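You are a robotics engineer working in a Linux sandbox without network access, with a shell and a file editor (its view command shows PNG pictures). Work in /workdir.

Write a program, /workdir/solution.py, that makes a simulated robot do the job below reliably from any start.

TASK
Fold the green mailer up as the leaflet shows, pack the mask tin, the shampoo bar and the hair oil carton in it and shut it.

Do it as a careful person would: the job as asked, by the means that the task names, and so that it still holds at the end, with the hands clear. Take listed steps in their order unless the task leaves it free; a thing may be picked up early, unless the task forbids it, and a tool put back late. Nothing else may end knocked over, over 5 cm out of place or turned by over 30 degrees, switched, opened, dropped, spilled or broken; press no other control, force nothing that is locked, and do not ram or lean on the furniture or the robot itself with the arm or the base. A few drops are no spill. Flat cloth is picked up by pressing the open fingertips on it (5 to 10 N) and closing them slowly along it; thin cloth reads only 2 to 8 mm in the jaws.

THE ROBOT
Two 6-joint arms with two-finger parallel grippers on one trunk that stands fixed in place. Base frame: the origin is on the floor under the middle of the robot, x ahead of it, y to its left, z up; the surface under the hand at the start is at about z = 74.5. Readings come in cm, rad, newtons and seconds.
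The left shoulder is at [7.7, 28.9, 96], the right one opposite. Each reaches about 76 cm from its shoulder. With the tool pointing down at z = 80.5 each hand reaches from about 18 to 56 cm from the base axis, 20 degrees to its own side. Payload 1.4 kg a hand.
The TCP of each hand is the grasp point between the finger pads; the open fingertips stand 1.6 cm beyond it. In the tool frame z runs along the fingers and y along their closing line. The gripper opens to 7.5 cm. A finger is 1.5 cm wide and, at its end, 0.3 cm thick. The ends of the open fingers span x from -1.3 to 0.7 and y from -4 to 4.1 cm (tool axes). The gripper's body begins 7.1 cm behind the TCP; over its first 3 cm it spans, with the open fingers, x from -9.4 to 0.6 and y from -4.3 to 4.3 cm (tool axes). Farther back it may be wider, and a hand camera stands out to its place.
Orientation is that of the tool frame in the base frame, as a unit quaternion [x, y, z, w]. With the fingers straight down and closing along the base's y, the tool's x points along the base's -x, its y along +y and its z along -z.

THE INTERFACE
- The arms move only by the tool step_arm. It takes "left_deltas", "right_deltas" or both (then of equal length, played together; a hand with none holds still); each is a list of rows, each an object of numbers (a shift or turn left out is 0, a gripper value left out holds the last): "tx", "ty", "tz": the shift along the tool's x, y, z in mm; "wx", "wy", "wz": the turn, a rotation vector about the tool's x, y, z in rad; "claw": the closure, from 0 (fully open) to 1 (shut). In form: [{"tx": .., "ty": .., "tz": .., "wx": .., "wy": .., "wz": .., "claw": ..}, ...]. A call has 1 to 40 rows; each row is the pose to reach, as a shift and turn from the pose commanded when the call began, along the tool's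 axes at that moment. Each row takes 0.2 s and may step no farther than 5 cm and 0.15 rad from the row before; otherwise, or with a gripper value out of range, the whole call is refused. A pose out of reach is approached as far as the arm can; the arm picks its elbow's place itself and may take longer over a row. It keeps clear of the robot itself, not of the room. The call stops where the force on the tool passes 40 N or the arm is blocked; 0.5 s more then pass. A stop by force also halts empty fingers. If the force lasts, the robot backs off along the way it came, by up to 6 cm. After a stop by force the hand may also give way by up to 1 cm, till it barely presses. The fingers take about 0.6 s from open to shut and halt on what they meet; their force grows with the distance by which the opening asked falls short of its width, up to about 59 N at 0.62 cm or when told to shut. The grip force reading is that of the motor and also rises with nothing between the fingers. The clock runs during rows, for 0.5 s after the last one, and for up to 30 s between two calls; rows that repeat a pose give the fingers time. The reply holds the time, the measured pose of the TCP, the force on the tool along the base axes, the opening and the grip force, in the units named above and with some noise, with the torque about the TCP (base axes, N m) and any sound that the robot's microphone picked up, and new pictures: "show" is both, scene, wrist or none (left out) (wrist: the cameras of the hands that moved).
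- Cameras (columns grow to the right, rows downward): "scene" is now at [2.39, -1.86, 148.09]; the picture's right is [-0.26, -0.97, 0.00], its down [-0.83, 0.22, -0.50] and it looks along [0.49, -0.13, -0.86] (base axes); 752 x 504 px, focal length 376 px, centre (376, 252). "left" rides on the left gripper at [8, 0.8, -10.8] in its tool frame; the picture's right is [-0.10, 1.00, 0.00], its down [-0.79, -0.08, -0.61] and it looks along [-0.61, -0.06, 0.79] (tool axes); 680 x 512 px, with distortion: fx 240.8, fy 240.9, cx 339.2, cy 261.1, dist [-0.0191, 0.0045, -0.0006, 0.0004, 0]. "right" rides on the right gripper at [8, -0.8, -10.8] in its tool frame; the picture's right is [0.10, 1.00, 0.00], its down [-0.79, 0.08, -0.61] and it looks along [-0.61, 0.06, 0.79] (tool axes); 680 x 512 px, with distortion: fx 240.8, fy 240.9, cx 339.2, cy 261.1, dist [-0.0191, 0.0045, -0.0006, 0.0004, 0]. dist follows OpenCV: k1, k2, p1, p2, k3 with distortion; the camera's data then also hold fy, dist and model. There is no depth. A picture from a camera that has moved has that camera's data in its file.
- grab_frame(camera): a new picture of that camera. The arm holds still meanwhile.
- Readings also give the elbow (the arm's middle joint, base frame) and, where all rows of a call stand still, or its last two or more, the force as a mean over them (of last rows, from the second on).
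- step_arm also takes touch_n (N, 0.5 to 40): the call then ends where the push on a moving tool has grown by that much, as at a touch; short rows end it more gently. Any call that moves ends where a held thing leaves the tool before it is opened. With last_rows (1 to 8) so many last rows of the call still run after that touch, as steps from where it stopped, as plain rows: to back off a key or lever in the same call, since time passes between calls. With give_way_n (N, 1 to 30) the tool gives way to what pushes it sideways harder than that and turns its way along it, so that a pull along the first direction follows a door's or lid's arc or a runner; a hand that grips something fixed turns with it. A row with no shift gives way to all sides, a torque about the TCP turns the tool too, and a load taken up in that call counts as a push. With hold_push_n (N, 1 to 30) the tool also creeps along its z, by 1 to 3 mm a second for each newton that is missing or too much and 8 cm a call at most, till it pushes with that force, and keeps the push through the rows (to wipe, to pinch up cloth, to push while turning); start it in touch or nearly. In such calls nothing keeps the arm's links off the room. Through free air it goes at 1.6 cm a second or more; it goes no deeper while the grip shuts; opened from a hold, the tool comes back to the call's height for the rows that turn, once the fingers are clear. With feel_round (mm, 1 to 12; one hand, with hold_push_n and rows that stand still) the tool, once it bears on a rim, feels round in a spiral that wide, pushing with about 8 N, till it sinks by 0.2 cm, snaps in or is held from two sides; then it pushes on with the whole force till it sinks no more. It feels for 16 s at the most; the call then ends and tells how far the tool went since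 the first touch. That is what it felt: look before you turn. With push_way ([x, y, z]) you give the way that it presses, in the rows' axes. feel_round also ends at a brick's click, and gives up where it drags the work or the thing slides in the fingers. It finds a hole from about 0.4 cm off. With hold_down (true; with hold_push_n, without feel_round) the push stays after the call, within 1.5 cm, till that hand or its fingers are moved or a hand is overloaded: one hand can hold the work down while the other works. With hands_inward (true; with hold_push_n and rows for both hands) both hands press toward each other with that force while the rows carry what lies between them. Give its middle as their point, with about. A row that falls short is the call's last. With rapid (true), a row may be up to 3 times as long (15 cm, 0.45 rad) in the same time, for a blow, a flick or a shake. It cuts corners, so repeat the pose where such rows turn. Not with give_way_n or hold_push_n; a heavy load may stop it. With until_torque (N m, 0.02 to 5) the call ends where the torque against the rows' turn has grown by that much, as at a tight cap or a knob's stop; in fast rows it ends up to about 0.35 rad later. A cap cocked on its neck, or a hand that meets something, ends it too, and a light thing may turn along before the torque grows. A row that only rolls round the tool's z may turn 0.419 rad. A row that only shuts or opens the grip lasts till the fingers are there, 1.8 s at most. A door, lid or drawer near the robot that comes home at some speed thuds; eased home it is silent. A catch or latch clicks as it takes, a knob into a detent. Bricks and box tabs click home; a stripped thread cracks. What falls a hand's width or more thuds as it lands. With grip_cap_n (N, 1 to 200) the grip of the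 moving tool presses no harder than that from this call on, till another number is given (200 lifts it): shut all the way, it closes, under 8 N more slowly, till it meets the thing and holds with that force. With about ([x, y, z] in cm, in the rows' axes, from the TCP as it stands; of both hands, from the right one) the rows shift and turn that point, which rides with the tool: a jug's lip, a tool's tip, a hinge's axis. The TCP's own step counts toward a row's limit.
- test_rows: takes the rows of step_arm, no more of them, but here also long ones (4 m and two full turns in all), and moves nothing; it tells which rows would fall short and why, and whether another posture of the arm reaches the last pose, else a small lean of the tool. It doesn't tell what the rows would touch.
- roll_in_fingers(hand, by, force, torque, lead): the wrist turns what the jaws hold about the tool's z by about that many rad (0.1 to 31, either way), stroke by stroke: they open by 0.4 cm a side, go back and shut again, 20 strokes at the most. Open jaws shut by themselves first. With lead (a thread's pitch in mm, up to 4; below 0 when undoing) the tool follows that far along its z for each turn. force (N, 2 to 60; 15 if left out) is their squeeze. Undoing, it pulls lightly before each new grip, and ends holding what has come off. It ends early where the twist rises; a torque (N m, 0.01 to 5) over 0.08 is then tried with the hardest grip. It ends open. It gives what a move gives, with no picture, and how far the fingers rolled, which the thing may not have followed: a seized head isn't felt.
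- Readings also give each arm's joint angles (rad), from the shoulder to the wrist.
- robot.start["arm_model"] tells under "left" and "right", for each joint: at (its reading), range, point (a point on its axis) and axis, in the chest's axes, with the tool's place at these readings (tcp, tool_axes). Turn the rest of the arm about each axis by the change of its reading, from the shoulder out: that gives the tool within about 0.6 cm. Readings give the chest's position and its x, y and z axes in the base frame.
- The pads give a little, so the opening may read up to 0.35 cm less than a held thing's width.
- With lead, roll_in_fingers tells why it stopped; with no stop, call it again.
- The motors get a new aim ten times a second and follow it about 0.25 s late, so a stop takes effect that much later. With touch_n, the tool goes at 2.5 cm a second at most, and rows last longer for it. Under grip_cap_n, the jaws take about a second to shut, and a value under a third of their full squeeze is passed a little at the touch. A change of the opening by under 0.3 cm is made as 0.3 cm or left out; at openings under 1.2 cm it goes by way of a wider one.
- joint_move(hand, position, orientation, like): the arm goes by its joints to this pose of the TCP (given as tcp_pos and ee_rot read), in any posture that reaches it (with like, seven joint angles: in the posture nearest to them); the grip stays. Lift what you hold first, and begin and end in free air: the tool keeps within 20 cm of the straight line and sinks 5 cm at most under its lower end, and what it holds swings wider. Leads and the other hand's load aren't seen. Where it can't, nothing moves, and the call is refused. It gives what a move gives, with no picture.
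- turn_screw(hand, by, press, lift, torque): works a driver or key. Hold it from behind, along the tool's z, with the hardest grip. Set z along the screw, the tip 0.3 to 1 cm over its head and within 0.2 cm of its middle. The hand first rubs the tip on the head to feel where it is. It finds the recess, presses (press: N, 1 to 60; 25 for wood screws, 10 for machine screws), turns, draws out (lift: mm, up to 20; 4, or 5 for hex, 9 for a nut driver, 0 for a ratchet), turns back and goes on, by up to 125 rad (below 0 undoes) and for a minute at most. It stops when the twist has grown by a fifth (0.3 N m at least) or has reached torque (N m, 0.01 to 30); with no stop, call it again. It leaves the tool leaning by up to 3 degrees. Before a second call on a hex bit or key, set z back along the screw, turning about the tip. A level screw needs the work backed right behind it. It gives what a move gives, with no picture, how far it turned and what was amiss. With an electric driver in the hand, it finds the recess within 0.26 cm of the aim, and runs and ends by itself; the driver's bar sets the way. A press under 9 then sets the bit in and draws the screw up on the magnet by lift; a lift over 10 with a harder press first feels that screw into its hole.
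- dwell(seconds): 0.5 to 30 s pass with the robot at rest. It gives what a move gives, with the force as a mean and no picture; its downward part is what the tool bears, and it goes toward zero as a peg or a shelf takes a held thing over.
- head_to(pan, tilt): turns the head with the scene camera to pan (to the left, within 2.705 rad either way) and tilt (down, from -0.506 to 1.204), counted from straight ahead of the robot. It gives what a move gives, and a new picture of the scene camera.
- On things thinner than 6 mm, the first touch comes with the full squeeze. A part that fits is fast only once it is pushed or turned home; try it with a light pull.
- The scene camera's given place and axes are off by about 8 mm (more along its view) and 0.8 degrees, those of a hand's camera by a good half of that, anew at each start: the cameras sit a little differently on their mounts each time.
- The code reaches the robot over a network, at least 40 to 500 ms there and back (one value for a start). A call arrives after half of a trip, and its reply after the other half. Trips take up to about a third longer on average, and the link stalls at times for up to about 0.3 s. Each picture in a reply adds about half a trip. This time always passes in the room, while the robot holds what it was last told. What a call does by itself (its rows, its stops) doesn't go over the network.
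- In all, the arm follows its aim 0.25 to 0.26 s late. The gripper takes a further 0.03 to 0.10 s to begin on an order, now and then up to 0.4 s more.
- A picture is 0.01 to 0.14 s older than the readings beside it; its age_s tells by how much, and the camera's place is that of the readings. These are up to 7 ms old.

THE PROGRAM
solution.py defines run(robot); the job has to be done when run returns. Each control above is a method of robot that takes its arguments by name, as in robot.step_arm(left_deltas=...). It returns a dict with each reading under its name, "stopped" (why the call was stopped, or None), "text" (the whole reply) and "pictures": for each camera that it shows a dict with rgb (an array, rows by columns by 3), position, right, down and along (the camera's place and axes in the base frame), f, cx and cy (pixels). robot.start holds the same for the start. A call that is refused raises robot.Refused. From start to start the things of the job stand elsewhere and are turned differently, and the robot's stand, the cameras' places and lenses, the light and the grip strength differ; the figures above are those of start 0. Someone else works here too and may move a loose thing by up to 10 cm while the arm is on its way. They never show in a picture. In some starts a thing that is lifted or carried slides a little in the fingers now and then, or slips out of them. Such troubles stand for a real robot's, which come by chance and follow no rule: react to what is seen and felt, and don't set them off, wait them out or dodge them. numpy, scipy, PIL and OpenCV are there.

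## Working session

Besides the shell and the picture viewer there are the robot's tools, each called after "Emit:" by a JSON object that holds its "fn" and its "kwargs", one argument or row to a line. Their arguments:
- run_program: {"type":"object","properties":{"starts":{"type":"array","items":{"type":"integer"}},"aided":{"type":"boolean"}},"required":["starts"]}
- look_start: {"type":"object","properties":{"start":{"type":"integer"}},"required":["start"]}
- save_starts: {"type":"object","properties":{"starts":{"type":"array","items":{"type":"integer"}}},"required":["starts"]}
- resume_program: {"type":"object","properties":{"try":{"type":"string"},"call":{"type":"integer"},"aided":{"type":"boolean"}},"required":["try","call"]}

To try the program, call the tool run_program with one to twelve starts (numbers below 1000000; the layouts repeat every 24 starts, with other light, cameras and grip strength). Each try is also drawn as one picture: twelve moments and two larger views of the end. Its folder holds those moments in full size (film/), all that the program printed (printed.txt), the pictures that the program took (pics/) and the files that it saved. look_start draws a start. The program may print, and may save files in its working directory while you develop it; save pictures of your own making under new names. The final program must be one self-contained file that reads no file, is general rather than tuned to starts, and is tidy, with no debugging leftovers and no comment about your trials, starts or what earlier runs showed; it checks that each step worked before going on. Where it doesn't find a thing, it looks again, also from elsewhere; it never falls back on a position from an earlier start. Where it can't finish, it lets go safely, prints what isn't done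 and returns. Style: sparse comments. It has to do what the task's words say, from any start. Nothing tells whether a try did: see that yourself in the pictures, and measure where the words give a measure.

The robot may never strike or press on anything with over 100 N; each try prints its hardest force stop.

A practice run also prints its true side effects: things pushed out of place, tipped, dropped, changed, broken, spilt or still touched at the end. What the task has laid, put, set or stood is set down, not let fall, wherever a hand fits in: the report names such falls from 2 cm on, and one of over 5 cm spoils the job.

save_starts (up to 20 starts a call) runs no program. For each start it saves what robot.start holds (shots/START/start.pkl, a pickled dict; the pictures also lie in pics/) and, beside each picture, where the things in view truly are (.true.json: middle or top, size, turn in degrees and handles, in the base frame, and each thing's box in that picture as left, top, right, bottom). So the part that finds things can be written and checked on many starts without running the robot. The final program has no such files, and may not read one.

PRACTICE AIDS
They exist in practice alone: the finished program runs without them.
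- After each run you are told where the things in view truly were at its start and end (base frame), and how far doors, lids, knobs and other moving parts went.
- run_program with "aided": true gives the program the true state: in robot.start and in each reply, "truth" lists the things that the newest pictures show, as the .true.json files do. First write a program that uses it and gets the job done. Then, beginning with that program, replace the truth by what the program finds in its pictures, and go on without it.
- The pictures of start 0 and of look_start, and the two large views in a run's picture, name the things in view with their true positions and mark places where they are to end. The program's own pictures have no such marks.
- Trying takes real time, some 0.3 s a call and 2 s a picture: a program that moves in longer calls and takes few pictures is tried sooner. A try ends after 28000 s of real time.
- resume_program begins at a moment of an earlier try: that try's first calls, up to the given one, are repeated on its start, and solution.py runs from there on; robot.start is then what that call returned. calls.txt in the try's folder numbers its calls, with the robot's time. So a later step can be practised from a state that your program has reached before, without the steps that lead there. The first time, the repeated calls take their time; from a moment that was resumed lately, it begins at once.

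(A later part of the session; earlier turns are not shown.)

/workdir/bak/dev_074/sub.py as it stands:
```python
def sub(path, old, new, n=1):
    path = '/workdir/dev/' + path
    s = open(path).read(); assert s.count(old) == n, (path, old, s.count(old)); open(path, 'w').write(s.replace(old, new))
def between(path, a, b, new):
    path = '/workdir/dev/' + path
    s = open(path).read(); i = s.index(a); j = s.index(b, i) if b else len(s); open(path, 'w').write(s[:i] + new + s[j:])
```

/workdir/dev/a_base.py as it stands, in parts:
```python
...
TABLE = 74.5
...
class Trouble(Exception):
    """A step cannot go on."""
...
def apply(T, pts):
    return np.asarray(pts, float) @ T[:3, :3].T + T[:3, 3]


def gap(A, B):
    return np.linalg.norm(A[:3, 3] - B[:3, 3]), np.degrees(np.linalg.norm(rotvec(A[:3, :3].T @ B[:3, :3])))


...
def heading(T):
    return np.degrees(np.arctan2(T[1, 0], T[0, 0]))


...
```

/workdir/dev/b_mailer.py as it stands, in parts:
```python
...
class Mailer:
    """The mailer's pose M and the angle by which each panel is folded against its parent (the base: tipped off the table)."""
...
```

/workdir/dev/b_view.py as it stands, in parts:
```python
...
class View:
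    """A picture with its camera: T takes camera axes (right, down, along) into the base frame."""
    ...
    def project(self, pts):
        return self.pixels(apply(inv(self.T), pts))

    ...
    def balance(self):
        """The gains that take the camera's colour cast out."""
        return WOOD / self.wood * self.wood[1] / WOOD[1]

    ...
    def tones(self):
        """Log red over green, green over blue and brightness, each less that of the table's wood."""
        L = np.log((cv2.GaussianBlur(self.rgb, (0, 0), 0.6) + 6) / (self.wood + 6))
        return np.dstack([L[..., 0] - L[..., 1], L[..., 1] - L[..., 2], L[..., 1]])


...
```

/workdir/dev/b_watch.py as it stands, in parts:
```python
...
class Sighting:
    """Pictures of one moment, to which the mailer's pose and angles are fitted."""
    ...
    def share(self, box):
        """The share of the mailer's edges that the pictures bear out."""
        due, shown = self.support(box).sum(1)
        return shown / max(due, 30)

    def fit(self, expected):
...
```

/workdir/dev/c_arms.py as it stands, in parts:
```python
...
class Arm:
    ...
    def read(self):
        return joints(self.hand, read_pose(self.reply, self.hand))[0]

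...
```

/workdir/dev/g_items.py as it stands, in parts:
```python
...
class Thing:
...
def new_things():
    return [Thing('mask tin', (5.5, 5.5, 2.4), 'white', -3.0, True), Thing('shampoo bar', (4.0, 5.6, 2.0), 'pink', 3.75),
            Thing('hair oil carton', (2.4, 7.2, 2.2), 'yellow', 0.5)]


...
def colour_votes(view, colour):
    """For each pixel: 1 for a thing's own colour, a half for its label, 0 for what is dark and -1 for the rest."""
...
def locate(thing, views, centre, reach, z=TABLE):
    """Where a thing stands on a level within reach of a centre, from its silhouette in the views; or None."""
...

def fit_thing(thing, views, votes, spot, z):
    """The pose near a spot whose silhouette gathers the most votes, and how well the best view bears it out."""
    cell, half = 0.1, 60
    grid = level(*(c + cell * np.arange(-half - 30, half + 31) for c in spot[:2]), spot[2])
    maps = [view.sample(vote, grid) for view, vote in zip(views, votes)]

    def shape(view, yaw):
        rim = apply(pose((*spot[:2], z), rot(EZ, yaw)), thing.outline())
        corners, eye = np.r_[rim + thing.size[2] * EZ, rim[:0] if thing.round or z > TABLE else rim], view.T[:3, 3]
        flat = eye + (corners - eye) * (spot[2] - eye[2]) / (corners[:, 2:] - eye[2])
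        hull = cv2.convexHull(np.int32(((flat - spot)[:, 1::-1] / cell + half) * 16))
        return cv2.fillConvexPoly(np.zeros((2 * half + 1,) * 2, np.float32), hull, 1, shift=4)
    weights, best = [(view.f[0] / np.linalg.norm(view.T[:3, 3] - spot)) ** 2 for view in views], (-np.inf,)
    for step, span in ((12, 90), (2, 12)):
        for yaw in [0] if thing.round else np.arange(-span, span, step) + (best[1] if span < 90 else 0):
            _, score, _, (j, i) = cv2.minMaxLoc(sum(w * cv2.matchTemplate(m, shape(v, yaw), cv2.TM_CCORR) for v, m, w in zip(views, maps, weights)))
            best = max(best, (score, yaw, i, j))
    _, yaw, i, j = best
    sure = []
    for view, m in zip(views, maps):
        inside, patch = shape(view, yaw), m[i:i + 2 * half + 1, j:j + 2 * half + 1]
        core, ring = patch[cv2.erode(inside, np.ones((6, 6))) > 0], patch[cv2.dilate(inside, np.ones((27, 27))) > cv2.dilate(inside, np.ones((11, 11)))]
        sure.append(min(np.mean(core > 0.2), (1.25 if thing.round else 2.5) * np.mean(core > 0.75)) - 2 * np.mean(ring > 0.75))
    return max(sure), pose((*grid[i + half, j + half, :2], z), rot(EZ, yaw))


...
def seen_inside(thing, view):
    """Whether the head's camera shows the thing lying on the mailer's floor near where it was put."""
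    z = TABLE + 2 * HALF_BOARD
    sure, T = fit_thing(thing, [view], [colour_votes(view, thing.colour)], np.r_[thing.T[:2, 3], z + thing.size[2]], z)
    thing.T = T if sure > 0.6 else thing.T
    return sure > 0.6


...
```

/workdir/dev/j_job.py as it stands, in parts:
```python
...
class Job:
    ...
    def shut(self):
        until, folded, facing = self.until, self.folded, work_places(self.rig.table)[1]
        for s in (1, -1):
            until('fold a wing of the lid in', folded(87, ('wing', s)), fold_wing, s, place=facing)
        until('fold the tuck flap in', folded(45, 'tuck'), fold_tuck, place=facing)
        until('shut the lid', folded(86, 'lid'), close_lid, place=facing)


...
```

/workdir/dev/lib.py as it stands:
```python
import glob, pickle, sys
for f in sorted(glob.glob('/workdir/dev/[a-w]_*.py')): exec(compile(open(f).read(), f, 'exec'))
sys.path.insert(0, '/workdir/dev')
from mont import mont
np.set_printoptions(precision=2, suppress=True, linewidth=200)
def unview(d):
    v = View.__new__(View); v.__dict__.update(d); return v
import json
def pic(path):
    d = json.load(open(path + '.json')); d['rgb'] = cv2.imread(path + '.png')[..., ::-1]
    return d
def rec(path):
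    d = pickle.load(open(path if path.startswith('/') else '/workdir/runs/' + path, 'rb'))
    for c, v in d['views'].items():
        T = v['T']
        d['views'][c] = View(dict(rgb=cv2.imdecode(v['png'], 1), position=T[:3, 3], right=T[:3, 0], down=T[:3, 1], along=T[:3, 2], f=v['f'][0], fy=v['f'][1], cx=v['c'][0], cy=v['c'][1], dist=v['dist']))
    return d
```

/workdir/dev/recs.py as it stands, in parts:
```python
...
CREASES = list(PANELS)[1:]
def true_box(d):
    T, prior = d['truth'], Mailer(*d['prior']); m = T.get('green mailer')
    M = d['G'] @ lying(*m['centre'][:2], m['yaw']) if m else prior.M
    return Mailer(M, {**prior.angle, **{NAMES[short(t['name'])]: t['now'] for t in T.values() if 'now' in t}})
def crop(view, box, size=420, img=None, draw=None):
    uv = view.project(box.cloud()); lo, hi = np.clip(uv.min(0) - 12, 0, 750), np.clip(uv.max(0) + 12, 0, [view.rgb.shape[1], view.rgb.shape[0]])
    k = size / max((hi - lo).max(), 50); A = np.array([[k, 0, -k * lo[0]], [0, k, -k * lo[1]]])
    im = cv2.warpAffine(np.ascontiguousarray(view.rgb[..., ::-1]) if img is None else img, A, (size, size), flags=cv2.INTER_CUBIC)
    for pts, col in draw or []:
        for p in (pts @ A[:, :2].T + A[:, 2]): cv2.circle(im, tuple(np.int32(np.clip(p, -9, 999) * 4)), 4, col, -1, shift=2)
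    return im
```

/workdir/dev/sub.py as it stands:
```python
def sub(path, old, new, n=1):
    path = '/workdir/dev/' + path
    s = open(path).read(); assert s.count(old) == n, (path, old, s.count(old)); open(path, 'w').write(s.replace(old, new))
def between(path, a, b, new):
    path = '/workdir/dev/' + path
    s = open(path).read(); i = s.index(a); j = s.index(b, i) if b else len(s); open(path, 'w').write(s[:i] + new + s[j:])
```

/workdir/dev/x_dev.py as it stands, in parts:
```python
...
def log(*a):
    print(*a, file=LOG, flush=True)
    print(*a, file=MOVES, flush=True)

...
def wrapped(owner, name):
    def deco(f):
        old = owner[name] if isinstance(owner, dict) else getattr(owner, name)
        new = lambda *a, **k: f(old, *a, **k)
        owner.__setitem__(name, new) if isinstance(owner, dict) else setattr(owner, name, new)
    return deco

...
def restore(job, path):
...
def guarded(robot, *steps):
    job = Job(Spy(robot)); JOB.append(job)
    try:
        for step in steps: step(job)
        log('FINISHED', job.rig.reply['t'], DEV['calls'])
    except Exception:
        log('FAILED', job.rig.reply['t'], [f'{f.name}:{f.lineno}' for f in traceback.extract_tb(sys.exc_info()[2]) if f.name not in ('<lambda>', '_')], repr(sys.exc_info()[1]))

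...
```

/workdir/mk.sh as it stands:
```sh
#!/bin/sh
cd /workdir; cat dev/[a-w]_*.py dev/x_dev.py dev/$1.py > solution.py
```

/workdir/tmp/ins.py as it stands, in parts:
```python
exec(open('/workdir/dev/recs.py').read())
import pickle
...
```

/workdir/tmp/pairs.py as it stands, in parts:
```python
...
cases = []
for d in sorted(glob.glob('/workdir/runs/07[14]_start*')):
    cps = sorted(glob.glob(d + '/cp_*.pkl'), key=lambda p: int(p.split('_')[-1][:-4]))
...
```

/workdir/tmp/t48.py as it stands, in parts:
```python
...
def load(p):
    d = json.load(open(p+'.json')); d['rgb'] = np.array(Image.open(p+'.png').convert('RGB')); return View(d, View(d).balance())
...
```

View /workdir/tmp/ins.png

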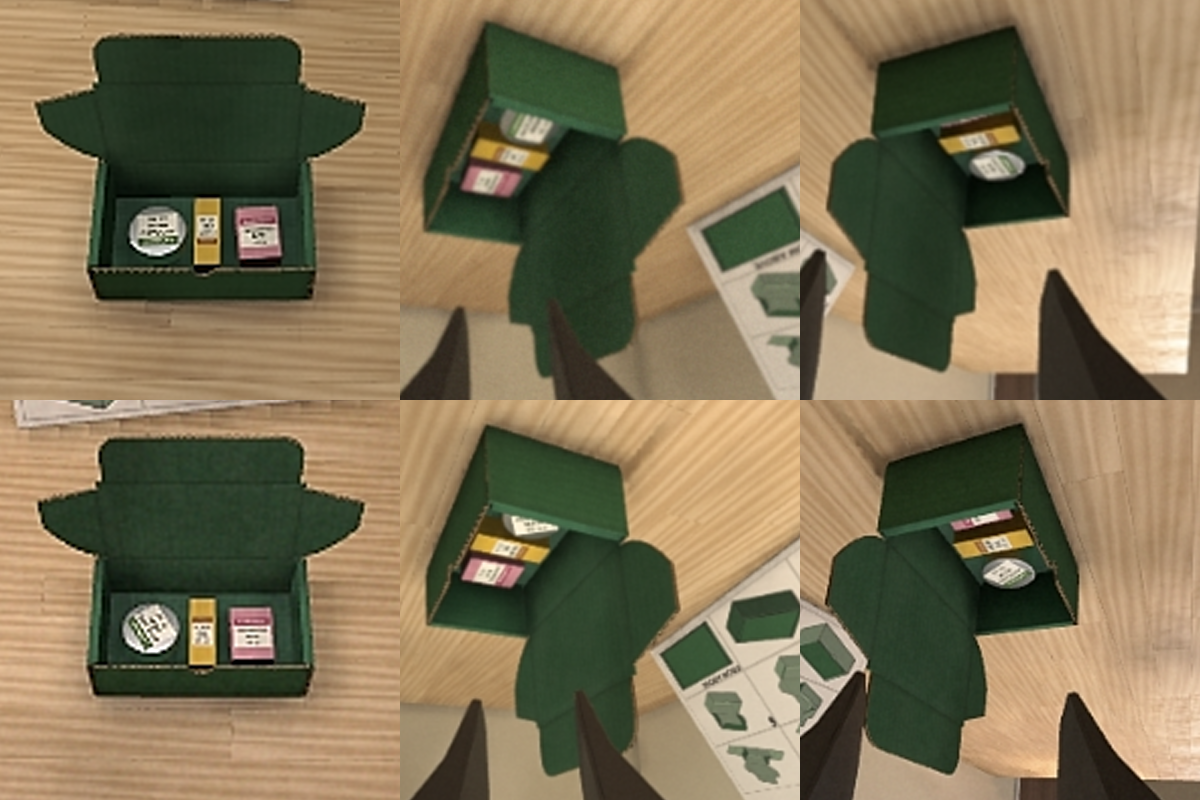

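```bash
cd /workdir && cat >> dev/recs.py <<'E'
def rec_views(d, balance=True):
    out = {}
    for c, r in d['views'].items():
        p = dict(rgb=cv2.imdecode(r['png'], 1), position=r['T'][:3, 3], right=r['T'][:3, 0], down=r['T'][:3, 1], along=r['T'][:3, 2], f=r['f'][0], fy=r['f'][1], cx=r['c'][0], cy=r['c'][1], dist=r['dist'])
        out[c] = View(p, View(p).balance() if balance else 1)
    return out
E
cat > tmp/ins2.py <<'E'
exec(open('/workdir/dev/recs.py').read())
import pickle, glob, re
tiles = []
for run in sorted(glob.glob('/workdir/runs/07[14]_start*')):
    m = re.search(r'== pack the hair oil carton(?!.*== pack).*?obs(\d+)', open(run + '/log.txt').read(), re.S)
    if not m: continue
    d = pickle.load(open(f'{run}/rec_{int(m[1]):03d}.pkl', 'rb')); v = rec_views(d)['scene']; out = []
    for th in new_things():
        t = d['truth'].get(th.name)
        if not t: out.append('-'); continue
        c = apply(d['G'], t['centre']); z = TABLE + 0.2
        sure, T = fit_thing(th, [v], [colour_votes(v, th.colour)], np.r_[c[:2], z + th.size[2]], z)
        out.append(f'{sure:.2f} {(T[:2, 3] - c[:2]).round(1)}')
        if th.colour == 'yellow':
            uv = np.int32(v.project(np.array([[c[0] + a, c[1], z + 2.2] for a in (-2.8, 2.8)]))); out.append(str(v.tones[uv[:, 1], uv[:, 0]].round(2).tolist()).replace('0000', '')[:0] + ' '.join(f'{x:.2f}' for x in v.tones[uv[:, 1], uv[:, 0]].ravel()))
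    print(run[-2:], *out, sep=' | ')
E
python tmp/ins2.py
```

```text
23 | 1.00 [-0.1  0. ] | 1.00 [-0.2  0. ] | 1.00 [-0.3  0.1] | 0.04 0.62 0.05 0.02 0.47 0.07
25 | 1.00 [0.  0.1] | 1.00 [-0.3  0.1] | 1.00 [-0.3  0.1] | 0.03 0.59 0.08 0.02 0.51 0.03
27 | 1.00 [-0.1  0. ] | 1.00 [-0.3  0. ] | 1.00 [-0.4  0. ] | 0.03 0.54 0.06 0.02 0.48 0.04
32 | 1.00 [-0.3 -0.1] | 1.00 [-0.3  0. ] | 0.98 [-0.4  0. ] | 0.02 0.57 0.08 0.02 0.45 0.01
33 | 1.00 [0.  0.1] | 1.00 [-0.2  0.2] | 0.99 [-0.2  0.4] | 0.03 0.54 0.02 0.04 0.56 -0.05
35 | 1.00 [-0.3  0.2] | 1.00 [-0.3  0.1] | 1.00 [-0.3  0.2] | 0.03 0.62 0.02 0.01 0.48 0.08
36 | 0.95 [0.  0.1] | 1.00 [-0.1  0.1] | 0.96 [-0.3  0.3] | 0.01 0.51 0.04 0.01 0.46 0.05
38 | 1.00 [-0.1  0.2] | 1.00 [-0.1  0.2] | 1.00 [-0.3  0.1] | 0.03 0.54 0.03 0.02 0.54 -0.01
40 | 1.00 [0. 0.] | 0.99 [-0.3  0.1] | 1.00 [-0.3 -0.2] | 0.03 0.61 0.06 0.01 0.48 0.03
41 | 1.00 [-0.1 -0.1] | 1.00 [-0.2  0. ] | 1.00 [-0.3  0. ] | 0.04 0.59 0.05 0.03 0.54 -0.00
43 | 1.00 [-0.1  0. ] | 1.00 [-0.1 -0.1] | 1.00 [-0.3 -0.1] | 0.03 0.59 0.03 0.03 0.55 0.02
50 | 0.88 [0. 0.] | 1.00 [-0.2  0.1] | 0.99 [-0.3  0.3] | 0.02 0.52 0.02 0.01 0.51 0.05
52 | 0.98 [0.  0.1] | 1.00 [-0.2 -0.1] | 0.98 [-0.4  0.1] | -0.00 0.50 0.06 0.03 0.50 -0.01
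53 | 1.00 [0.  0.1] | 1.00 [-0.3  0.1] | 0.46 [-0.4  2.2] | 0.02 0.58 0.07 0.03 0.57 0.02
54 | 1.00 [0.2 0.1] | 0.99 [-0.3  0.1] | 0.95 [-0.3  0. ] | 0.03 0.59 0.07 0.03 0.56 0.03
55 | 1.00 [-0.1  0. ] | 1.00 [-0.3  0.1] | 1.00 [-0.1 -0.2] | 0.03 0.59 0.05 0.02 0.44 0.04
58 | 1.00 [-0.1  0. ] | 1.00 [-0.2 -0.1] | 1.00 [-0.2 -0.2] | 0.02 0.57 0.08 0.04 0.54 0.04
61 | 1.00 [0.  0.2] | 0.98 [-0.3  0. ] | 0.98 [-0.4  0.2] | 0.02 0.53 0.00 -0.08 0.58 0.11
63 | 1.00 [0. 0.] | 0.99 [-0.1 -0.1] | 1.00 [-0.1  0. ] | 0.03 0.51 0.05 0.02 0.54 0.04
69 | 1.00 [0. 0.] | 1.00 [-0.2  0. ] | 1.00 [-0.1 -0.1] | 0.03 0.57 0.05 0.03 0.56 0.03
70 | 1.00 [0.1 0. ] | 1.00 [-0.2  0.3] | 0.64 [1.3 2.3] | 0.02 0.57 0.01 0.03 0.53 0.00
```

```bash
cd /workdir && cat > tmp/ins3.py <<'E'
exec(open('/workdir/dev/recs.py').read())
import pickle, glob, re
rows = []
for run in ('074_start53', '074_start70', '074_start50'):
    run = '/workdir/runs/' + run
    m = re.search(r'== pack the hair oil carton(?!.*== pack).*?obs(\d+)', open(run + '/log.txt').read(), re.S)
    d = pickle.load(open(f'{run}/rec_{int(m[1]):03d}.pkl', 'rb')); v = rec_views(d)['scene']; box = Mailer(*d['prior'])
    ims = [crop(v, box, 330, np.uint8(v.rgb[..., ::-1].clip(0, 255)))]
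    for c in ('yellow', 'white', 'pink'):
        ims.append(crop(v, box, 330, cv2.cvtColor(np.uint8((colour_votes(v, c) + 1) * 127), cv2.COLOR_GRAY2BGR)))
    rows.append(np.hstack(ims))
cv2.imwrite('/workdir/tmp/ins.png', np.vstack(rows))
E
python tmp/ins3.py
```

```text
(no output)
```

View /workdir/tmp/ins.png

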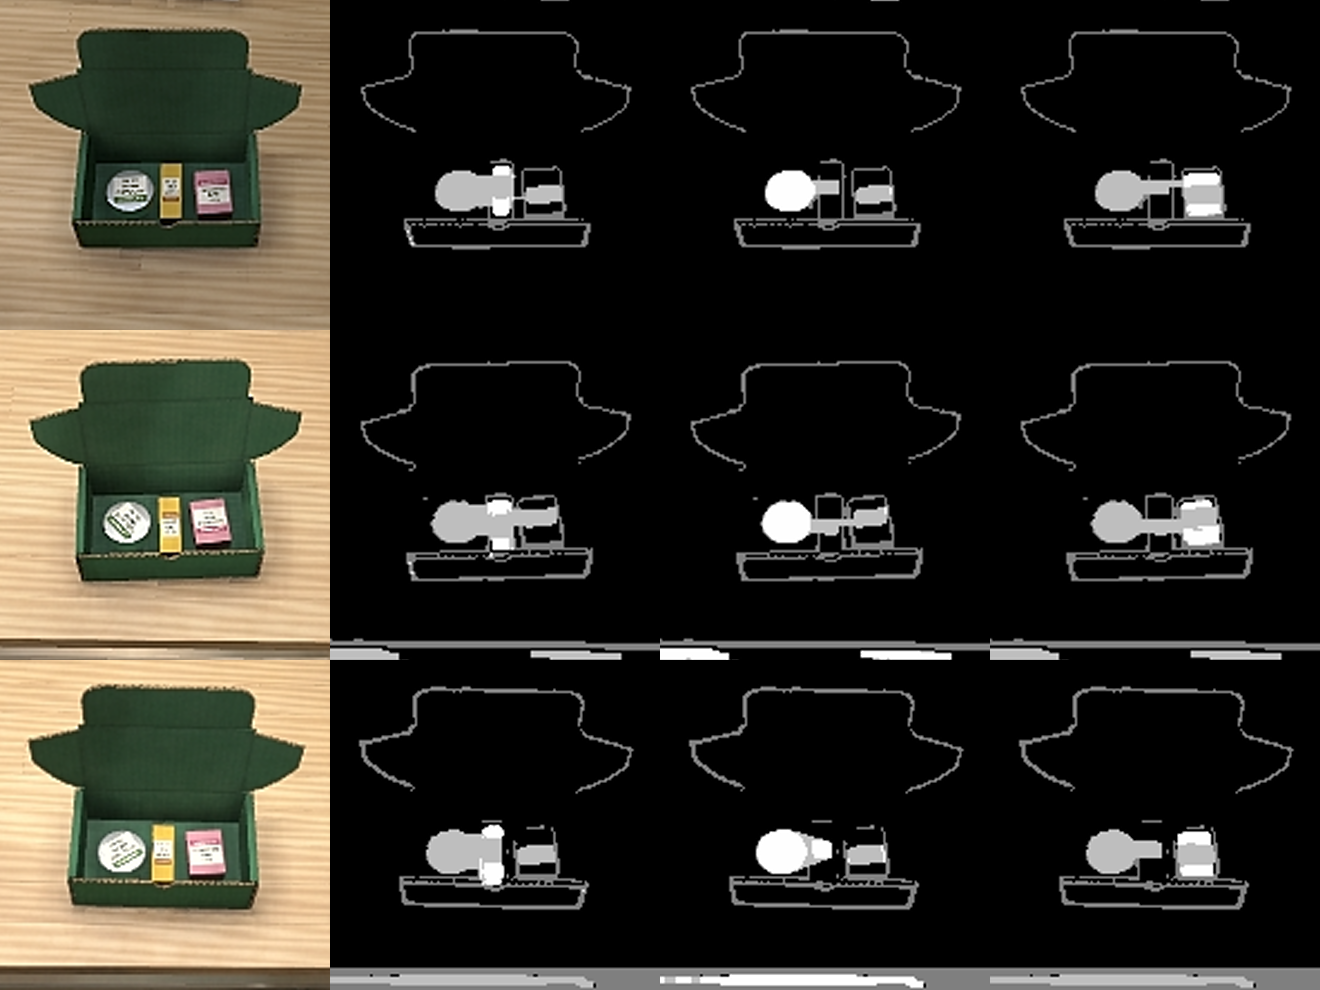

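```bash
cd /workdir && python - <<'E'
exec(open('dev/sub.py').read())
sub('g_items.py', 'def fit_thing(thing, views, votes, spot, z):', 'def fit_thing(thing, views, votes, spot, z, yaws=range(-90, 90, 12)):')
between('g_items.py', '    weights, best = [(view.f[0]', '    sure = []', '''
    def match(yaw):
        total = sum((view.f[0] / np.linalg.norm(view.T[:3, 3] - spot)) ** 2 * cv2.matchTemplate(m, shape(view, yaw), cv2.TM_CCORR)
                    for view, m in zip(views, maps))
        _, score, _, (j, i) = cv2.minMaxLoc(total)
        return score, yaw, i, j
    _, yaw, i, j = match(0) if thing.round else max(map(match, max(map(match, yaws))[1] + np.arange(-12, 12, 2)))
''')
sub('g_items.py', '''    sure, T = fit_thing(thing, [view], [colour_votes(view, thing.colour)], np.r_[thing.T[:2, 3], z + thing.size[2]], z)
''', '''    spot = np.r_[thing.T[:2, 3], z + thing.size[2]]
    sure, T = fit_thing(thing, [view], [colour_votes(view, thing.colour)], spot, z, [heading(thing.T)])
''')
E
sed -i 's/np.r_\[c\[:2\], z + th.size\[2\]\], z)/np.r_[c[:2], z + th.size[2]], z, [90])/; /if th.colour == .yellow./,+1d' tmp/ins2.py; python tmp/ins2.py
cat > tmp/loc.py <<'E'
exec(open('/workdir/dev/recs.py').read())
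import pickle, glob, re
from multiprocessing import Pool
def one(f):
    d = pickle.load(open(f, 'rb'))
    if d['tag'] != 'thing': return []
    vs = list(rec_views(d).values()); out = []
    for th in new_things():
        t = d['truth'].get(th.name)
        if not t or (len(vs) == 1 and th.name != d['name']): continue
        T = locate(th, vs, d['centre'], d['reach'], d['z']); c = apply(d['G'], t['centre'])
        out.append((f[14:], th.name, len(vs), 99 if T is None else np.linalg.norm(T[:2, 3] - c[:2])))
    return out
r = sum(Pool(4).map(one, sorted(glob.glob('/workdir/runs/07[14]_start*/rec_*.pkl'))), [])
print(len(r), np.percentile([x[3] for x in r], [50, 90, 99]), [x for x in r if x[3] > 1.3])
E
nproc; time python tmp/loc.py
```

```text
23 | 1.00 [-0.1  0. ] | 1.00 [-0.2  0. ] | 1.00 [-0.3  0.1]
25 | 1.00 [0.  0.1] | 1.00 [-0.3  0.1] | 1.00 [-0.3  0.1]
27 | 1.00 [-0.1  0. ] | 1.00 [-0.3  0. ] | 1.00 [-0.4  0. ]
32 | 1.00 [-0.3 -0.1] | 1.00 [-0.3  0. ] | 0.98 [-0.4  0. ]
33 | 1.00 [0.  0.1] | 1.00 [-0.2  0.2] | 0.99 [-0.2  0.4]
35 | 1.00 [-0.3  0.2] | 1.00 [-0.3  0.1] | 1.00 [-0.3  0.2]
36 | 0.95 [0.  0.1] | 1.00 [-0.1  0.1] | 0.96 [-0.3  0.3]
38 | 1.00 [-0.1  0.2] | 1.00 [-0.1  0.2] | 1.00 [-0.3  0.1]
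40 | 1.00 [0. 0.] | 0.99 [-0.3  0.1] | 1.00 [-0.3 -0.2]
41 | 1.00 [-0.1 -0.1] | 1.00 [-0.2  0. ] | 1.00 [-0.3  0. ]
43 | 1.00 [-0.1  0. ] | 1.00 [-0.1 -0.1] | 1.00 [-0.3 -0.1]
50 | 0.88 [0. 0.] | 1.00 [-0.2  0.1] | 0.99 [-0.3  0.3]
52 | 0.98 [0.  0.1] | 1.00 [-0.2 -0.1] | 0.98 [-0.4  0.1]
53 | 1.00 [0.  0.1] | 1.00 [-0.3  0.1] | 0.90 [-0.3  0.1]
54 | 1.00 [0.2 0.1] | 0.99 [-0.3  0.1] | 0.95 [-0.3  0. ]
55 | 1.00 [-0.1  0. ] | 1.00 [-0.3  0.1] | 1.00 [-0.1 -0.2]
58 | 1.00 [-0.1  0. ] | 1.00 [-0.2 -0.1] | 1.00 [-0.2 -0.2]
61 | 1.00 [0.  0.2] | 0.98 [-0.3  0. ] | 0.98 [-0.4  0.2]
63 | 1.00 [0. 0.] | 0.99 [-0.1 -0.1] | 1.00 [-0.1  0. ]
69 | 1.00 [0. 0.] | 1.00 [-0.2  0. ] | 1.00 [-0.1 -0.1]
70 | 1.00 [0.1 0. ] | 1.00 [-0.2  0.3] | 0.94 [-0.2  0. ]
2
438 [ 0.33 99.   99.  ] [('071_start23/rec_008.pkl', 'mask tin', 1, 99), ('071_start23/rec_015.pkl', 'mask tin', 3, 99), ('071_start25/rec_011.pkl', 'mask tin', 3, 99), ('071_start25/rec_011.pkl', 'shampoo bar', 3, 99), ('071_start25/rec_012.pkl', 'mask tin', 3, 99), ('071_start25/rec_012.pkl', 'shampoo bar', 3, 99), ('071_start27/rec_011.pkl', 'mask tin', 3, 99), ('071_start27/rec_011.pkl', 'hair oil carton', 3, 99), ('071_start27/rec_012.pkl', 'mask tin', 3, 99), ('071_start27/rec_012.pkl', 'hair oil carton', 3, 99), ('071_start32/rec_001.pkl', 'mask tin', 3, 99), ('071_start32/rec_009.pkl', 'hair oil carton', 3, 99), ('071_start33/rec_011.pkl', 'mask tin', 3, 99), ('071_start33/rec_011.pkl', 'hair oil carton', 3, 99), ('071_start33/rec_012.pkl', 'mask tin', 3, 99), ('071_start33/rec_012.pkl', 'hair oil carton', 3, 99), ('071_start33/rec_042.pkl', 'hair oil carton', 3, 99), ('071_start35/rec_001.pkl', 'mask tin', 3, 99), ('071_start35/rec_006.pkl', 'mask tin', 3, 99), ('071_start35/rec_006.pkl', 'shampoo bar', 3, 99), ('071_start35/rec_007.pkl',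 'mask tin', 3, 99), ('071_start35/rec_007.pkl', 'shampoo bar', 3, 99), ('071_start36/rec_011.pkl', 'mask tin', 3, 99), ('071_start36/rec_011.pkl', 'hair oil carton', 3, 99), ('071_start36/rec_012.pkl', 'mask tin', 3, 99), ('071_start36/rec_012.pkl', 'hair oil carton', 3, 99), ('071_start38/rec_011.pkl', 'shampoo bar', 3, 99), ('071_start38/rec_012.pkl', 'shampoo bar', 3, 99), ('071_start40/rec_008.pkl', 'hair oil carton', 3, 99), ('071_start40/rec_009.pkl', 'hair oil carton', 3, 99), ('071_start41/rec_011.pkl', 'mask tin', 3, 99), ('071_start41/rec_011.pkl', 'hair oil carton', 3, 99), ('071_start41/rec_012.pkl', 'mask tin', 3, 99), ('071_start41/rec_012.pkl', 'hair oil carton', 3, 99), ('071_start43/rec_005.pkl', 'shampoo bar', 3, 99), ('071_start43/rec_006.pkl', 'shampoo bar', 3, 99), ('071_start44/rec_001.pkl', 'mask tin', 3, 99), ('071_start44/rec_009.pkl', 'mask tin', 3, 99), ('071_start44/rec_009.pkl', 'hair oil carton', 3, 99), ('071_start44/rec_010.pkl', 'mask tin', 3, 99), ('071_start44/rec_010.pkl', 'hair oil carton', 3, 99), ('074_start50/rec_034.pkl', 'shampoo bar', 3, 99), ('074_start52/rec_011.pkl', 'shampoo bar', 3, 99), ('074_start52/rec_012.pkl', 'shampoo bar', 3, 99), ('074_start53/rec_011.pkl', 'mask tin', 3, 99), ('074_start53/rec_011.pkl', 'hair oil carton', 3, 99), ('074_start53/rec_012.pkl', 'mask tin', 3, 99), ('074_start53/rec_012.pkl', 'hair oil carton', 3, 99), ('074_start54/rec_008.pkl', 'mask tin', 3, 99), ('074_start58/rec_011.pkl', 'hair oil carton', 3, 99), ('074_start58/rec_012.pkl', 'hair oil carton', 3, 99), ('074_start63/rec_008.pkl', 'shampoo bar', 3, 99), ('074_start63/rec_012.pkl', 'mask tin', 3, 99), ('074_start63/rec_012.pkl', 'shampoo bar', 3, 99), ('074_start63/rec_013.pkl', 'mask tin', 3, 99), ('074_start63/rec_013.pkl', 'shampoo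 bar', 3, 99), ('074_start66/rec_008.pkl', 'mask tin', 3, 99), ('074_start69/rec_011.pkl', 'mask tin', 3, 99), ('074_start69/rec_011.pkl', 'shampoo bar', 3, 99), ('074_start69/rec_012.pkl', 'mask tin', 3, 99), ('074_start69/rec_012.pkl', 'shampoo bar', 3, 99), ('074_start70/rec_008.pkl', 'mask tin', 3, 99), ('074_start70/rec_008.pkl', 'shampoo bar', 3, 99), ('074_start70/rec_009.pkl', 'mask tin', 3, 99), ('074_start70/rec_009.pkl', 'shampoo bar', 3, 99)]
real	1m16.684s
user	2m13.464s
sys	0m13.539s
```

```bash
cd /workdir && cat dev/lib.py; cat > tmp/reg.py <<'E'
import sys
exec(open('/workdir/dev/recs.py').read())
import pickle, glob, re
from multiprocessing import Pool
def one(f):
    d = pickle.load(open(f, 'rb')); out = []
    for bal in (False, True):
        vs = rec_views(d, bal)
        if d['tag'] == 'observe':
            seen = Sighting(list(vs.values()), d['arms']); box = seen.fit(Mailer(*d['prior'])); true = true_box(d)
            out.append([0, seen.share(box), gap(box.M, true.M)[0], max(abs(box.angle[n] - true.angle[n]) for n in CREASES)])
        elif d['tag'] == 'thing':
            ths = [th for th in new_things() if len(vs) > 1 or th.name == d['name']]
            out.append([1, sum(locate(th, list(vs.values()), d['centre'], d['reach'], d['z']) is None for th in ths), 0, 0])
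    return out
fs = sorted(glob.glob('/workdir/runs/074_start*/rec_*.pkl'))
res = Pool(2).map(one, fs); fs = [f for f, r in zip(fs, res) if r]; r = np.array([x for x in res if x])
o = r[r[:, 0, 0] == 0]; print('obs', len(o)); np.set_printoptions(precision=2, suppress=True)
for k in (0, 1): print(np.percentile(o[:, k, 1:], [1, 10, 50, 90, 99], axis=0).T)
print('things missed', r[r[:, 0, 0] == 1][:, :, 1].sum(0))
for f, x in zip(fs, r):
    if x[0, 0] == 0 and abs(x[0, 3] - x[1, 3]) > 6: print(f[14:], x[:, 1:].ravel())
E
time python tmp/reg.py
```

```text
import glob, pickle, sys
for f in sorted(glob.glob('/workdir/dev/[a-w]_*.py')): exec(compile(open(f).read(), f, 'exec'))
sys.path.insert(0, '/workdir/dev')
from mont import mont
np.set_printoptions(precision=2, suppress=True, linewidth=200)
def unview(d):
    v = View.__new__(View); v.__dict__.update(d); return v
import json
def pic(path):
    d = json.load(open(path + '.json')); d['rgb'] = cv2.imread(path + '.png')[..., ::-1]
    return d
def rec(path):
    d = pickle.load(open(path if path.startswith('/') else '/workdir/runs/' + path, 'rb'))
    for c, v in d['views'].items():
        T = v['T']
        d['views'][c] = View(dict(rgb=cv2.imdecode(v['png'], 1), position=T[:3, 3], right=T[:3, 0], down=T[:3, 1], along=T[:3, 2], f=v['f'][0], fy=v['f'][1], cx=v['c'][0], cy=v['c'][1], dist=v['dist']))
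    return d
Still running in the background as job /tmp/bash_jobs.1000/f73769a4d8e1 (pid 13836).
```

```bash
tail -n +19 /tmp/bash_jobs.1000/f73769a4d8e1/stdout; cat /tmp/bash_jobs.1000/f73769a4d8e1/stderr
```

```text
[[ 0.8   0.87  0.93  0.99  0.99]
 [ 0.01  0.04  0.1   0.2   0.33]
 [ 0.18  0.38  1.56  7.58 69.06]]
[[ 0.8   0.87  0.93  0.99  0.99]
 [ 0.01  0.04  0.11  0.2   0.32]
 [ 0.17  0.4   1.58  8.86 69.14]]
things missed [24. 24.]
074_start55/rec_032.pkl [ 0.92  0.12  2.56  0.92  0.12 14.48]
074_start58/rec_031.pkl [ 0.92  0.08  2.22  0.93  0.09 20.55]
074_start61/rec_028.pkl [ 0.87  0.18 24.61  0.86  0.17  9.19]
074_start66/rec_031.pkl [ 0.89  0.16  4.85  0.89  0.17 16.96]
074_start66/rec_036.pkl [ 0.89  0.02 54.53  0.9   0.03 46.68]
074_start66/rec_044.pkl [ 0.8   0.2  75.09  0.72  0.25 83.87]
074_start66/rec_045.pkl [ 0.85  0.1  46.1   0.85  0.12 37.18]

real	16m56.471s
user	31m1.678s
sys	0m19.706s
```

```bash
cd /workdir && cat dev/h_lid.py; sed -n 1,47p dev/c_arms.py
```

```text
# ---------------------------------------------------------------- the lid

def wing_finger(box, s, a, force=0.0, off=0.0):
    """The leading finger on a wing, while the other one passes behind the lid, which gives way to the push."""
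    z = -(EY * cosd(66) + s * EX * sind(66))
    R = box.frames()['lid'][:3, :3] @ tool(np.zeros(3), z, -s * np.cross(EZ, z))[:3, :3]
    radius, width = np.interp(a, [90, 150], [4.2, 3.4]), np.interp(a, [95, 110, 140, 160], [6.2, 5.4, 2.6, 1.2])
    give = np.interp(a, [0, 20, 50, 100], [0, 13, 13, 0]) * (force > 0)
    stage = box.folded({('wing', s): a, 'lid': box.angle['lid'] + give})
    return touching(stage, ('wing', s), ((8.7 + radius) * s, 17.6), R, force, off, width, np.sign(R[:, 1] @ box.normal('lid')))


def fold_wing(rig, box, s, top=160):
    hand, name = end_hand(s), ('wing', s)
    box = observe(rig, hold_front_wall(rig, box, -s, 88))
    start = box.angle[name]
    rig.travel(hand, wing_finger(box, s, start, off=1.5), box)
    rig.go(hand, *[wing_finger(box, s, a, np.interp(a, [0, 20, 100, 140], [1, 3, 3, 0])) for a in np.linspace(start, top, 16)], step=1)
    rig.wait(6)
    rig.go(hand, *[wing_finger(box, s, a) for a in np.linspace(top, 75, 6)], wing_finger(box, s, 75, off=1.5), step=1.2)
    return release_front_wall(rig, box.folded({name: 92}), -s, 88)


def on_tuck(box, width=0.0, back=0.0, slant=50):
    z = -(EY * cosd(slant) + EX * sind(slant))
    return Aim(box.M @ box.frames()['tuck'] @ tool(np.array([3.5, 26.3, 0]) - back * z, z, np.cross(EZ, z)), width)


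def fold_tuck(rig, box, top=104):
    """Pinches the tuck flap and rolls it forward about its crease, the lid leaning back to make room."""
    def grip(a, width=0.0, back=0.0):
        return on_tuck(box.folded({'tuck': a, 'lid': box.angle['lid'] - np.interp(a, [30, 100], [6, 24]) * min(a / 30, 1)}), width, back)
    box = observe(rig, hold_front_wall(rig, box, -1, 88))
    start = box.angle['tuck']
    rig.travel('right', grip(start, 3.5, 6.5), box)
    rig.go('right', grip(start, 3.5), grip(start), step=1.2)
    rig.go('right', *map(grip, np.linspace(start, top, 12)), step=1.2)
    rig.wait(6)
    rig.go('right', *map(grip, np.linspace(top, 68, 5)), on_tuck(box.folded({'tuck': 68, 'lid': -6})), step=1.2)
    rig.go('right', *[on_tuck(box.folded({'tuck': 64, 'lid': -4}), 3.5, back) for back in (0, 7)], step=1.2)
    return release_front_wall(rig, box.folded({'tuck': 58}), -1, 88)


def astride_lid(box, lid, tuck, lean, push, spare=0.0, width=None):
    """The front fingertip on the tuck flap and the rear one on the lid or `spare` off it; with a width, only the rear one."""
    stage = box.folded({'lid': lid, 'tuck': tuck})
    R = rot(EX, lean) @ rot(EY, 32) @ np.column_stack([EX, -EY, -EZ])
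    corner, normal = np.array([0.5, 0, TIP]), stage.normal('lid')
    front, rear = stage.point('tuck', 0.5, 26.9, -HALF_BOARD), stage.point('lid', 0.5, 19.3, -HALF_BOARD)
    if width is None:
        width = np.clip((front - rear) @ normal / (R[:, 1] @ normal) + spare, 0, 7.5)
        tip, point = front, corner + width / 2 * EY
    else:
        tip, point = rear, corner - width / 2 * EY
    return Aim(box.M @ pose(tip - R @ point, R), width, (0, 0, -push), corner)


def close_lid(rig, box):
    """Takes lid and tuck flap between the fingers, lowers them until the flap is behind the front wall, and presses the lid home."""
    hand, lid, tuck = 'right', box.angle['lid'], box.angle['tuck']

    def stage(lid, tuck, push, spare=0.0):
        return astride_lid(box, lid, tuck, np.interp(lid, [0, 8, 12, 35, 55, 67], [10, 6, 8, 18, 30, 36]), push, spare)
    first = stage(lid, tuck, 0, 1.5)
    rig.travel(hand, raised(first, 2), box)
    confirm(rig, hand, box)
    rig.go(hand, first, step=1)
    creep = np.interp(lid, [20, 55], [3, 0])
    rig.follow(hand, stage(lid + creep, max(tuck, 80), 2.5, 0.8), stage(lid + 2 * creep, 100, 4.5, 0.2), stage(max(lid + 2 * creep, 12), 122, 5),
               *[stage(a, 122, 3.5) for a in (35, 55) if a > lid + 8], stage(67, 120, 3), step=1.2)
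    rig.follow(hand, astride_lid(box, 70, 0, 10, 3, width=4.4), astride_lid(box, 73, 0, -5, 3, width=6.2), step=2.5)
    for force in (5, 12):
        rig.go(hand, astride_lid(box, 90, 0, -5, force, width=6.2), step=0.6)
    rig.wait(6)
    lift_off(rig, hand, 10)
    return box.folded({'lid': 90, 'tuck': 90})


# ---------------------------------------------------------------- moving

def tool(tip, z, x, finger=0.0):
    """The tool pose with fingers along z and camera toward x that puts a fingertip (at y = finger) on a point."""
    z = unit(z)
    x = unit(x - z * np.dot(x, z))
    R = np.column_stack([x, np.cross(z, x), z])
    return pose(tip - R @ [0, finger, TIP], R)


def lever(hand, q, point):
    """Joint torques (N m) for each newton of a force at a point given in tool axes."""
    T, p, axes = chain(hand, q)
    return np.cross(axes, apply(T, point) - p) / 100


class Aim:
    """A true tool pose, with the opening and the force that the tool is to exert at a point of its own."""

    def __init__(self, T, width=None, push=(0, 0, 0), point=(0, 0, TIP)):
        self.T, self.width, self.push, self.point = T, width, np.array(push, float), np.array(point, float)

    def toward(self, other, s):
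        width = self.width if other.width is None else self.width + s * (other.width - self.width)
        return Aim(blend(self.T, other.T, s), width, self.push + s * (other.push - self.push), other.point if other.push.any() else self.point)

    def but(self, **changes):
        return Aim(**{**vars(self), **changes})


def aside(hand):
    return Aim(pose([30, 34 * SIDE[hand], 95], DOWN), 7.5)


def overhead(hand):
    return Aim(tool(np.array([49, 35 * SIDE[hand], 96]), EX * sind(20) - EZ * cosd(20), -EX), 7.5)


def lookout(hand):
    """A place out of the head camera's way from which the hand's camera sees the mailer past its fingers."""
    s = SIDE[hand]
    way = np.array([cosd(62), -s * sind(62), 0])
    return Aim(tool(np.array([33, 24 * s, 100]), way * sind(40) - EZ * cosd(40), -way))
```

```bash
cd /workdir; grep "== shut" runs/074_start54/log.txt; N=$(grep "== shut" runs/074_start54/log.txt | awk '{print $NF}'); cat > dev/e2.py <<E

def run(robot):
    def go(job):
        restore(job, '074_start54/cp_$N')
        count = [0]
        @wrapped(Rig, 'follow')
        def _(old, self, *a, **k):
            old(self, *a, **k); count[0] += 1
            if count[0] == 1: raise Trouble('test')
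        job.shut()
    guarded(robot, go)
E
./mk.sh e2
```

```text
== shut the lid 1321.5 cp 536
```

Emit:
{"fn": "resume_program", "kwargs": {
  "try": "074_start54",
  "call": 536,
  "aided": true
}}

```text
start 54: the program ran to its end; ended at 1377 s after 29 calls; force stops 0; side effects: none; picture: runs/083_start54/film.png
truly, at the start (base frame, cm): green mailer middle [44.0, -8.5, 74.6], turned -1.0 degrees; mask tin middle [52.8, -29.9, 75.7], turned -41.0 degrees; green mailer inside top [44.0, -8.1, 74.8], turned -1.0 degrees; shampoo bar middle [34.7, 27.6, 75.5], turned -108.0 degrees; hair oil carton middle [59.1, 24.8, 75.6], turned -105.0 degrees; green mailer left outer wall middle [31.0, -8.4, 74.6], turned to -0.0 degrees (shut 90.0, open 0.0); green mailer left wall top middle [27.5, -8.3, 74.6], turned to 0.0 degrees (shut 90.0, open 0.0); green mailer left front ear middle [31.9, -17.0, 74.6], turned to -0.0 degrees (shut 90.0, open 0.0); green mailer left inner wall middle [24.0, -8.3, 74.6], turned to 0.0 degrees (shut 90.0, open 0.0); green mailer left back ear middle [32.0, 0.3, 74.6], turned to 0.0 degrees (shut 90.0, open 0.0); green mailer front wall middle [43.9, -17.3, 74.6], turned to 0.0 degrees (shut 90.0, open 0.0); green mailer left lid wing middle [33.1, 9.1, 74.6], turned to 0.0 degrees (shut 90.0, open 0.0); green mailer back wall middle [44.0, 0.3, 74.6], turned to -0.0 degrees (shut 90.0, open 0.0); green mailer lid middle [44.1, 9.0, 74.6], turned to -0.0 degrees (shut 90.0, open 0.0); green mailer tuck flap middle [44.2, 17.2, 74.6], turned to -0.0 degrees (shut 90.0, open 0.0); green mailer right front ear middle [55.9, -17.3, 74.6], turned to -0.0 degrees (shut 90.0, open 0.0)
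truly, at the end (base frame, cm): green mailer middle [39.9, -1.1, 74.6], turned -88.0 degrees; mask tin middle [40.0, 3.6, 76.0], turned 32.0 degrees; green mailer inside top [40.3, -1.1, 74.8], turned -88.0 degrees; shampoo bar middle [40.0, -6.1, 75.8], turned -87.0 degrees; hair oil carton middle [39.9, -1.3, 75.9], turned -88.0 degrees; green mailer left lid wing middle [39.9, 7.3, 83.9], turned to 95.2 degrees (shut 90.0, open 0.0); green mailer right lid wing middle [40.5, -9.8, 83.9], turned to 92.0 degrees (shut 90.0, open 0.0); green mailer left wall top middle [39.6, 8.4, 81.0], turned to 90.3 degrees (shut 90.0, open 0.0); green mailer right wall top middle [40.3, -10.7, 81.0], turned to 90.0 degrees (shut 90.0, open 0.0); green mailer tuck flap middle [36.1, -1.3, 88.4], turned to 76.1 degrees (shut 90.0, open 0.0); green mailer left outer wall middle [39.6, 8.7, 77.8], turned to 89.6 degrees (shut 90.0, open 0.0); green mailer left inner wall middle [39.6, 8.0, 77.8], turned to 89.1 degrees (shut 90.0, open 0.0); green mailer right outer wall middle [40.3, -11.0, 77.8], turned to 89.6 degrees (shut 90.0, open 0.0); green mailer right inner wall middle [40.2, -10.3, 77.9], turned to 89.3 degrees (shut 90.0, open 0.0); green mailer lid middle [42.0, -1.1, 85.3], turned to 36.9 degrees (shut 90.0, open 0.0); green mailer front wall middle [34.2, -1.3, 77.8], turned to 89.4 degrees (shut 90.0, open 0.0)
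truly, parts that move: green mailer left outer wall turns from 90 (shut) to 0 (open) degrees: -0 at the start, -0 to 90.4 on the way, 89.6 at the end; green mailer left wall top turns from 90 (shut) to 0 (open) degrees: 0 at the start, 0 to 98 on the way, 90.3 at the end; green mailer left front ear turns from 90 (shut) to 0 (open) degrees: -0 at the start, -0 to 159.4 on the way, 89.5 at the end; green mailer left inner wall turns from 90 (shut) to 0 (open) degrees: 0 at the start, 0 to 108.1 on the way, 89.1 at the end; green mailer left back ear turns from 90 (shut) to 0 (open) degrees: 0 at the start, -2.1 to 146.7 on the way, 89.5 at the end; green mailer front wall turns from 90 (shut) to 0 (open) degrees: 0 at the start, 0 to 102.6 on the way, 89.4 at the end; green mailer left lid wing turns from 90 (shut) to 0 (open) degrees: 0 at the start, 0 to 160.2 on the way, 95.2 at the end; green mailer back wall turns from 90 (shut) to 0 (open) degrees: -0 at the start, -0 to 135.5 on the way, 91.2 at the end
Trying to shut the lid: test.
```

```bash
cd /workdir && cat $(ls -d runs/08*_start54 | tail -1)/log.txt | cut -c1-200
```

```text
== shut the lid 1322.7 cp 536
TROUBLE test ['close_lid:1889']
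      obs47 q0.78 [41.1 -0. ] 92 POSE ERR 0.2 FW=88 BW=91 lid=89/37 TF=58/76 RFE=90 RBE=90 ROW=89 RWT=90 RIW=90 RLW=91 LFE=90 LBE=90 LOW=90 LWT=90 LIW=90 LLW=100/95
      obs48 q0.83 [41.1 -0.1] 92 POSE ERR 0.2 lid=87/37 TF=58/76 LLW=100/95
FINISHED 1375.5 565
```

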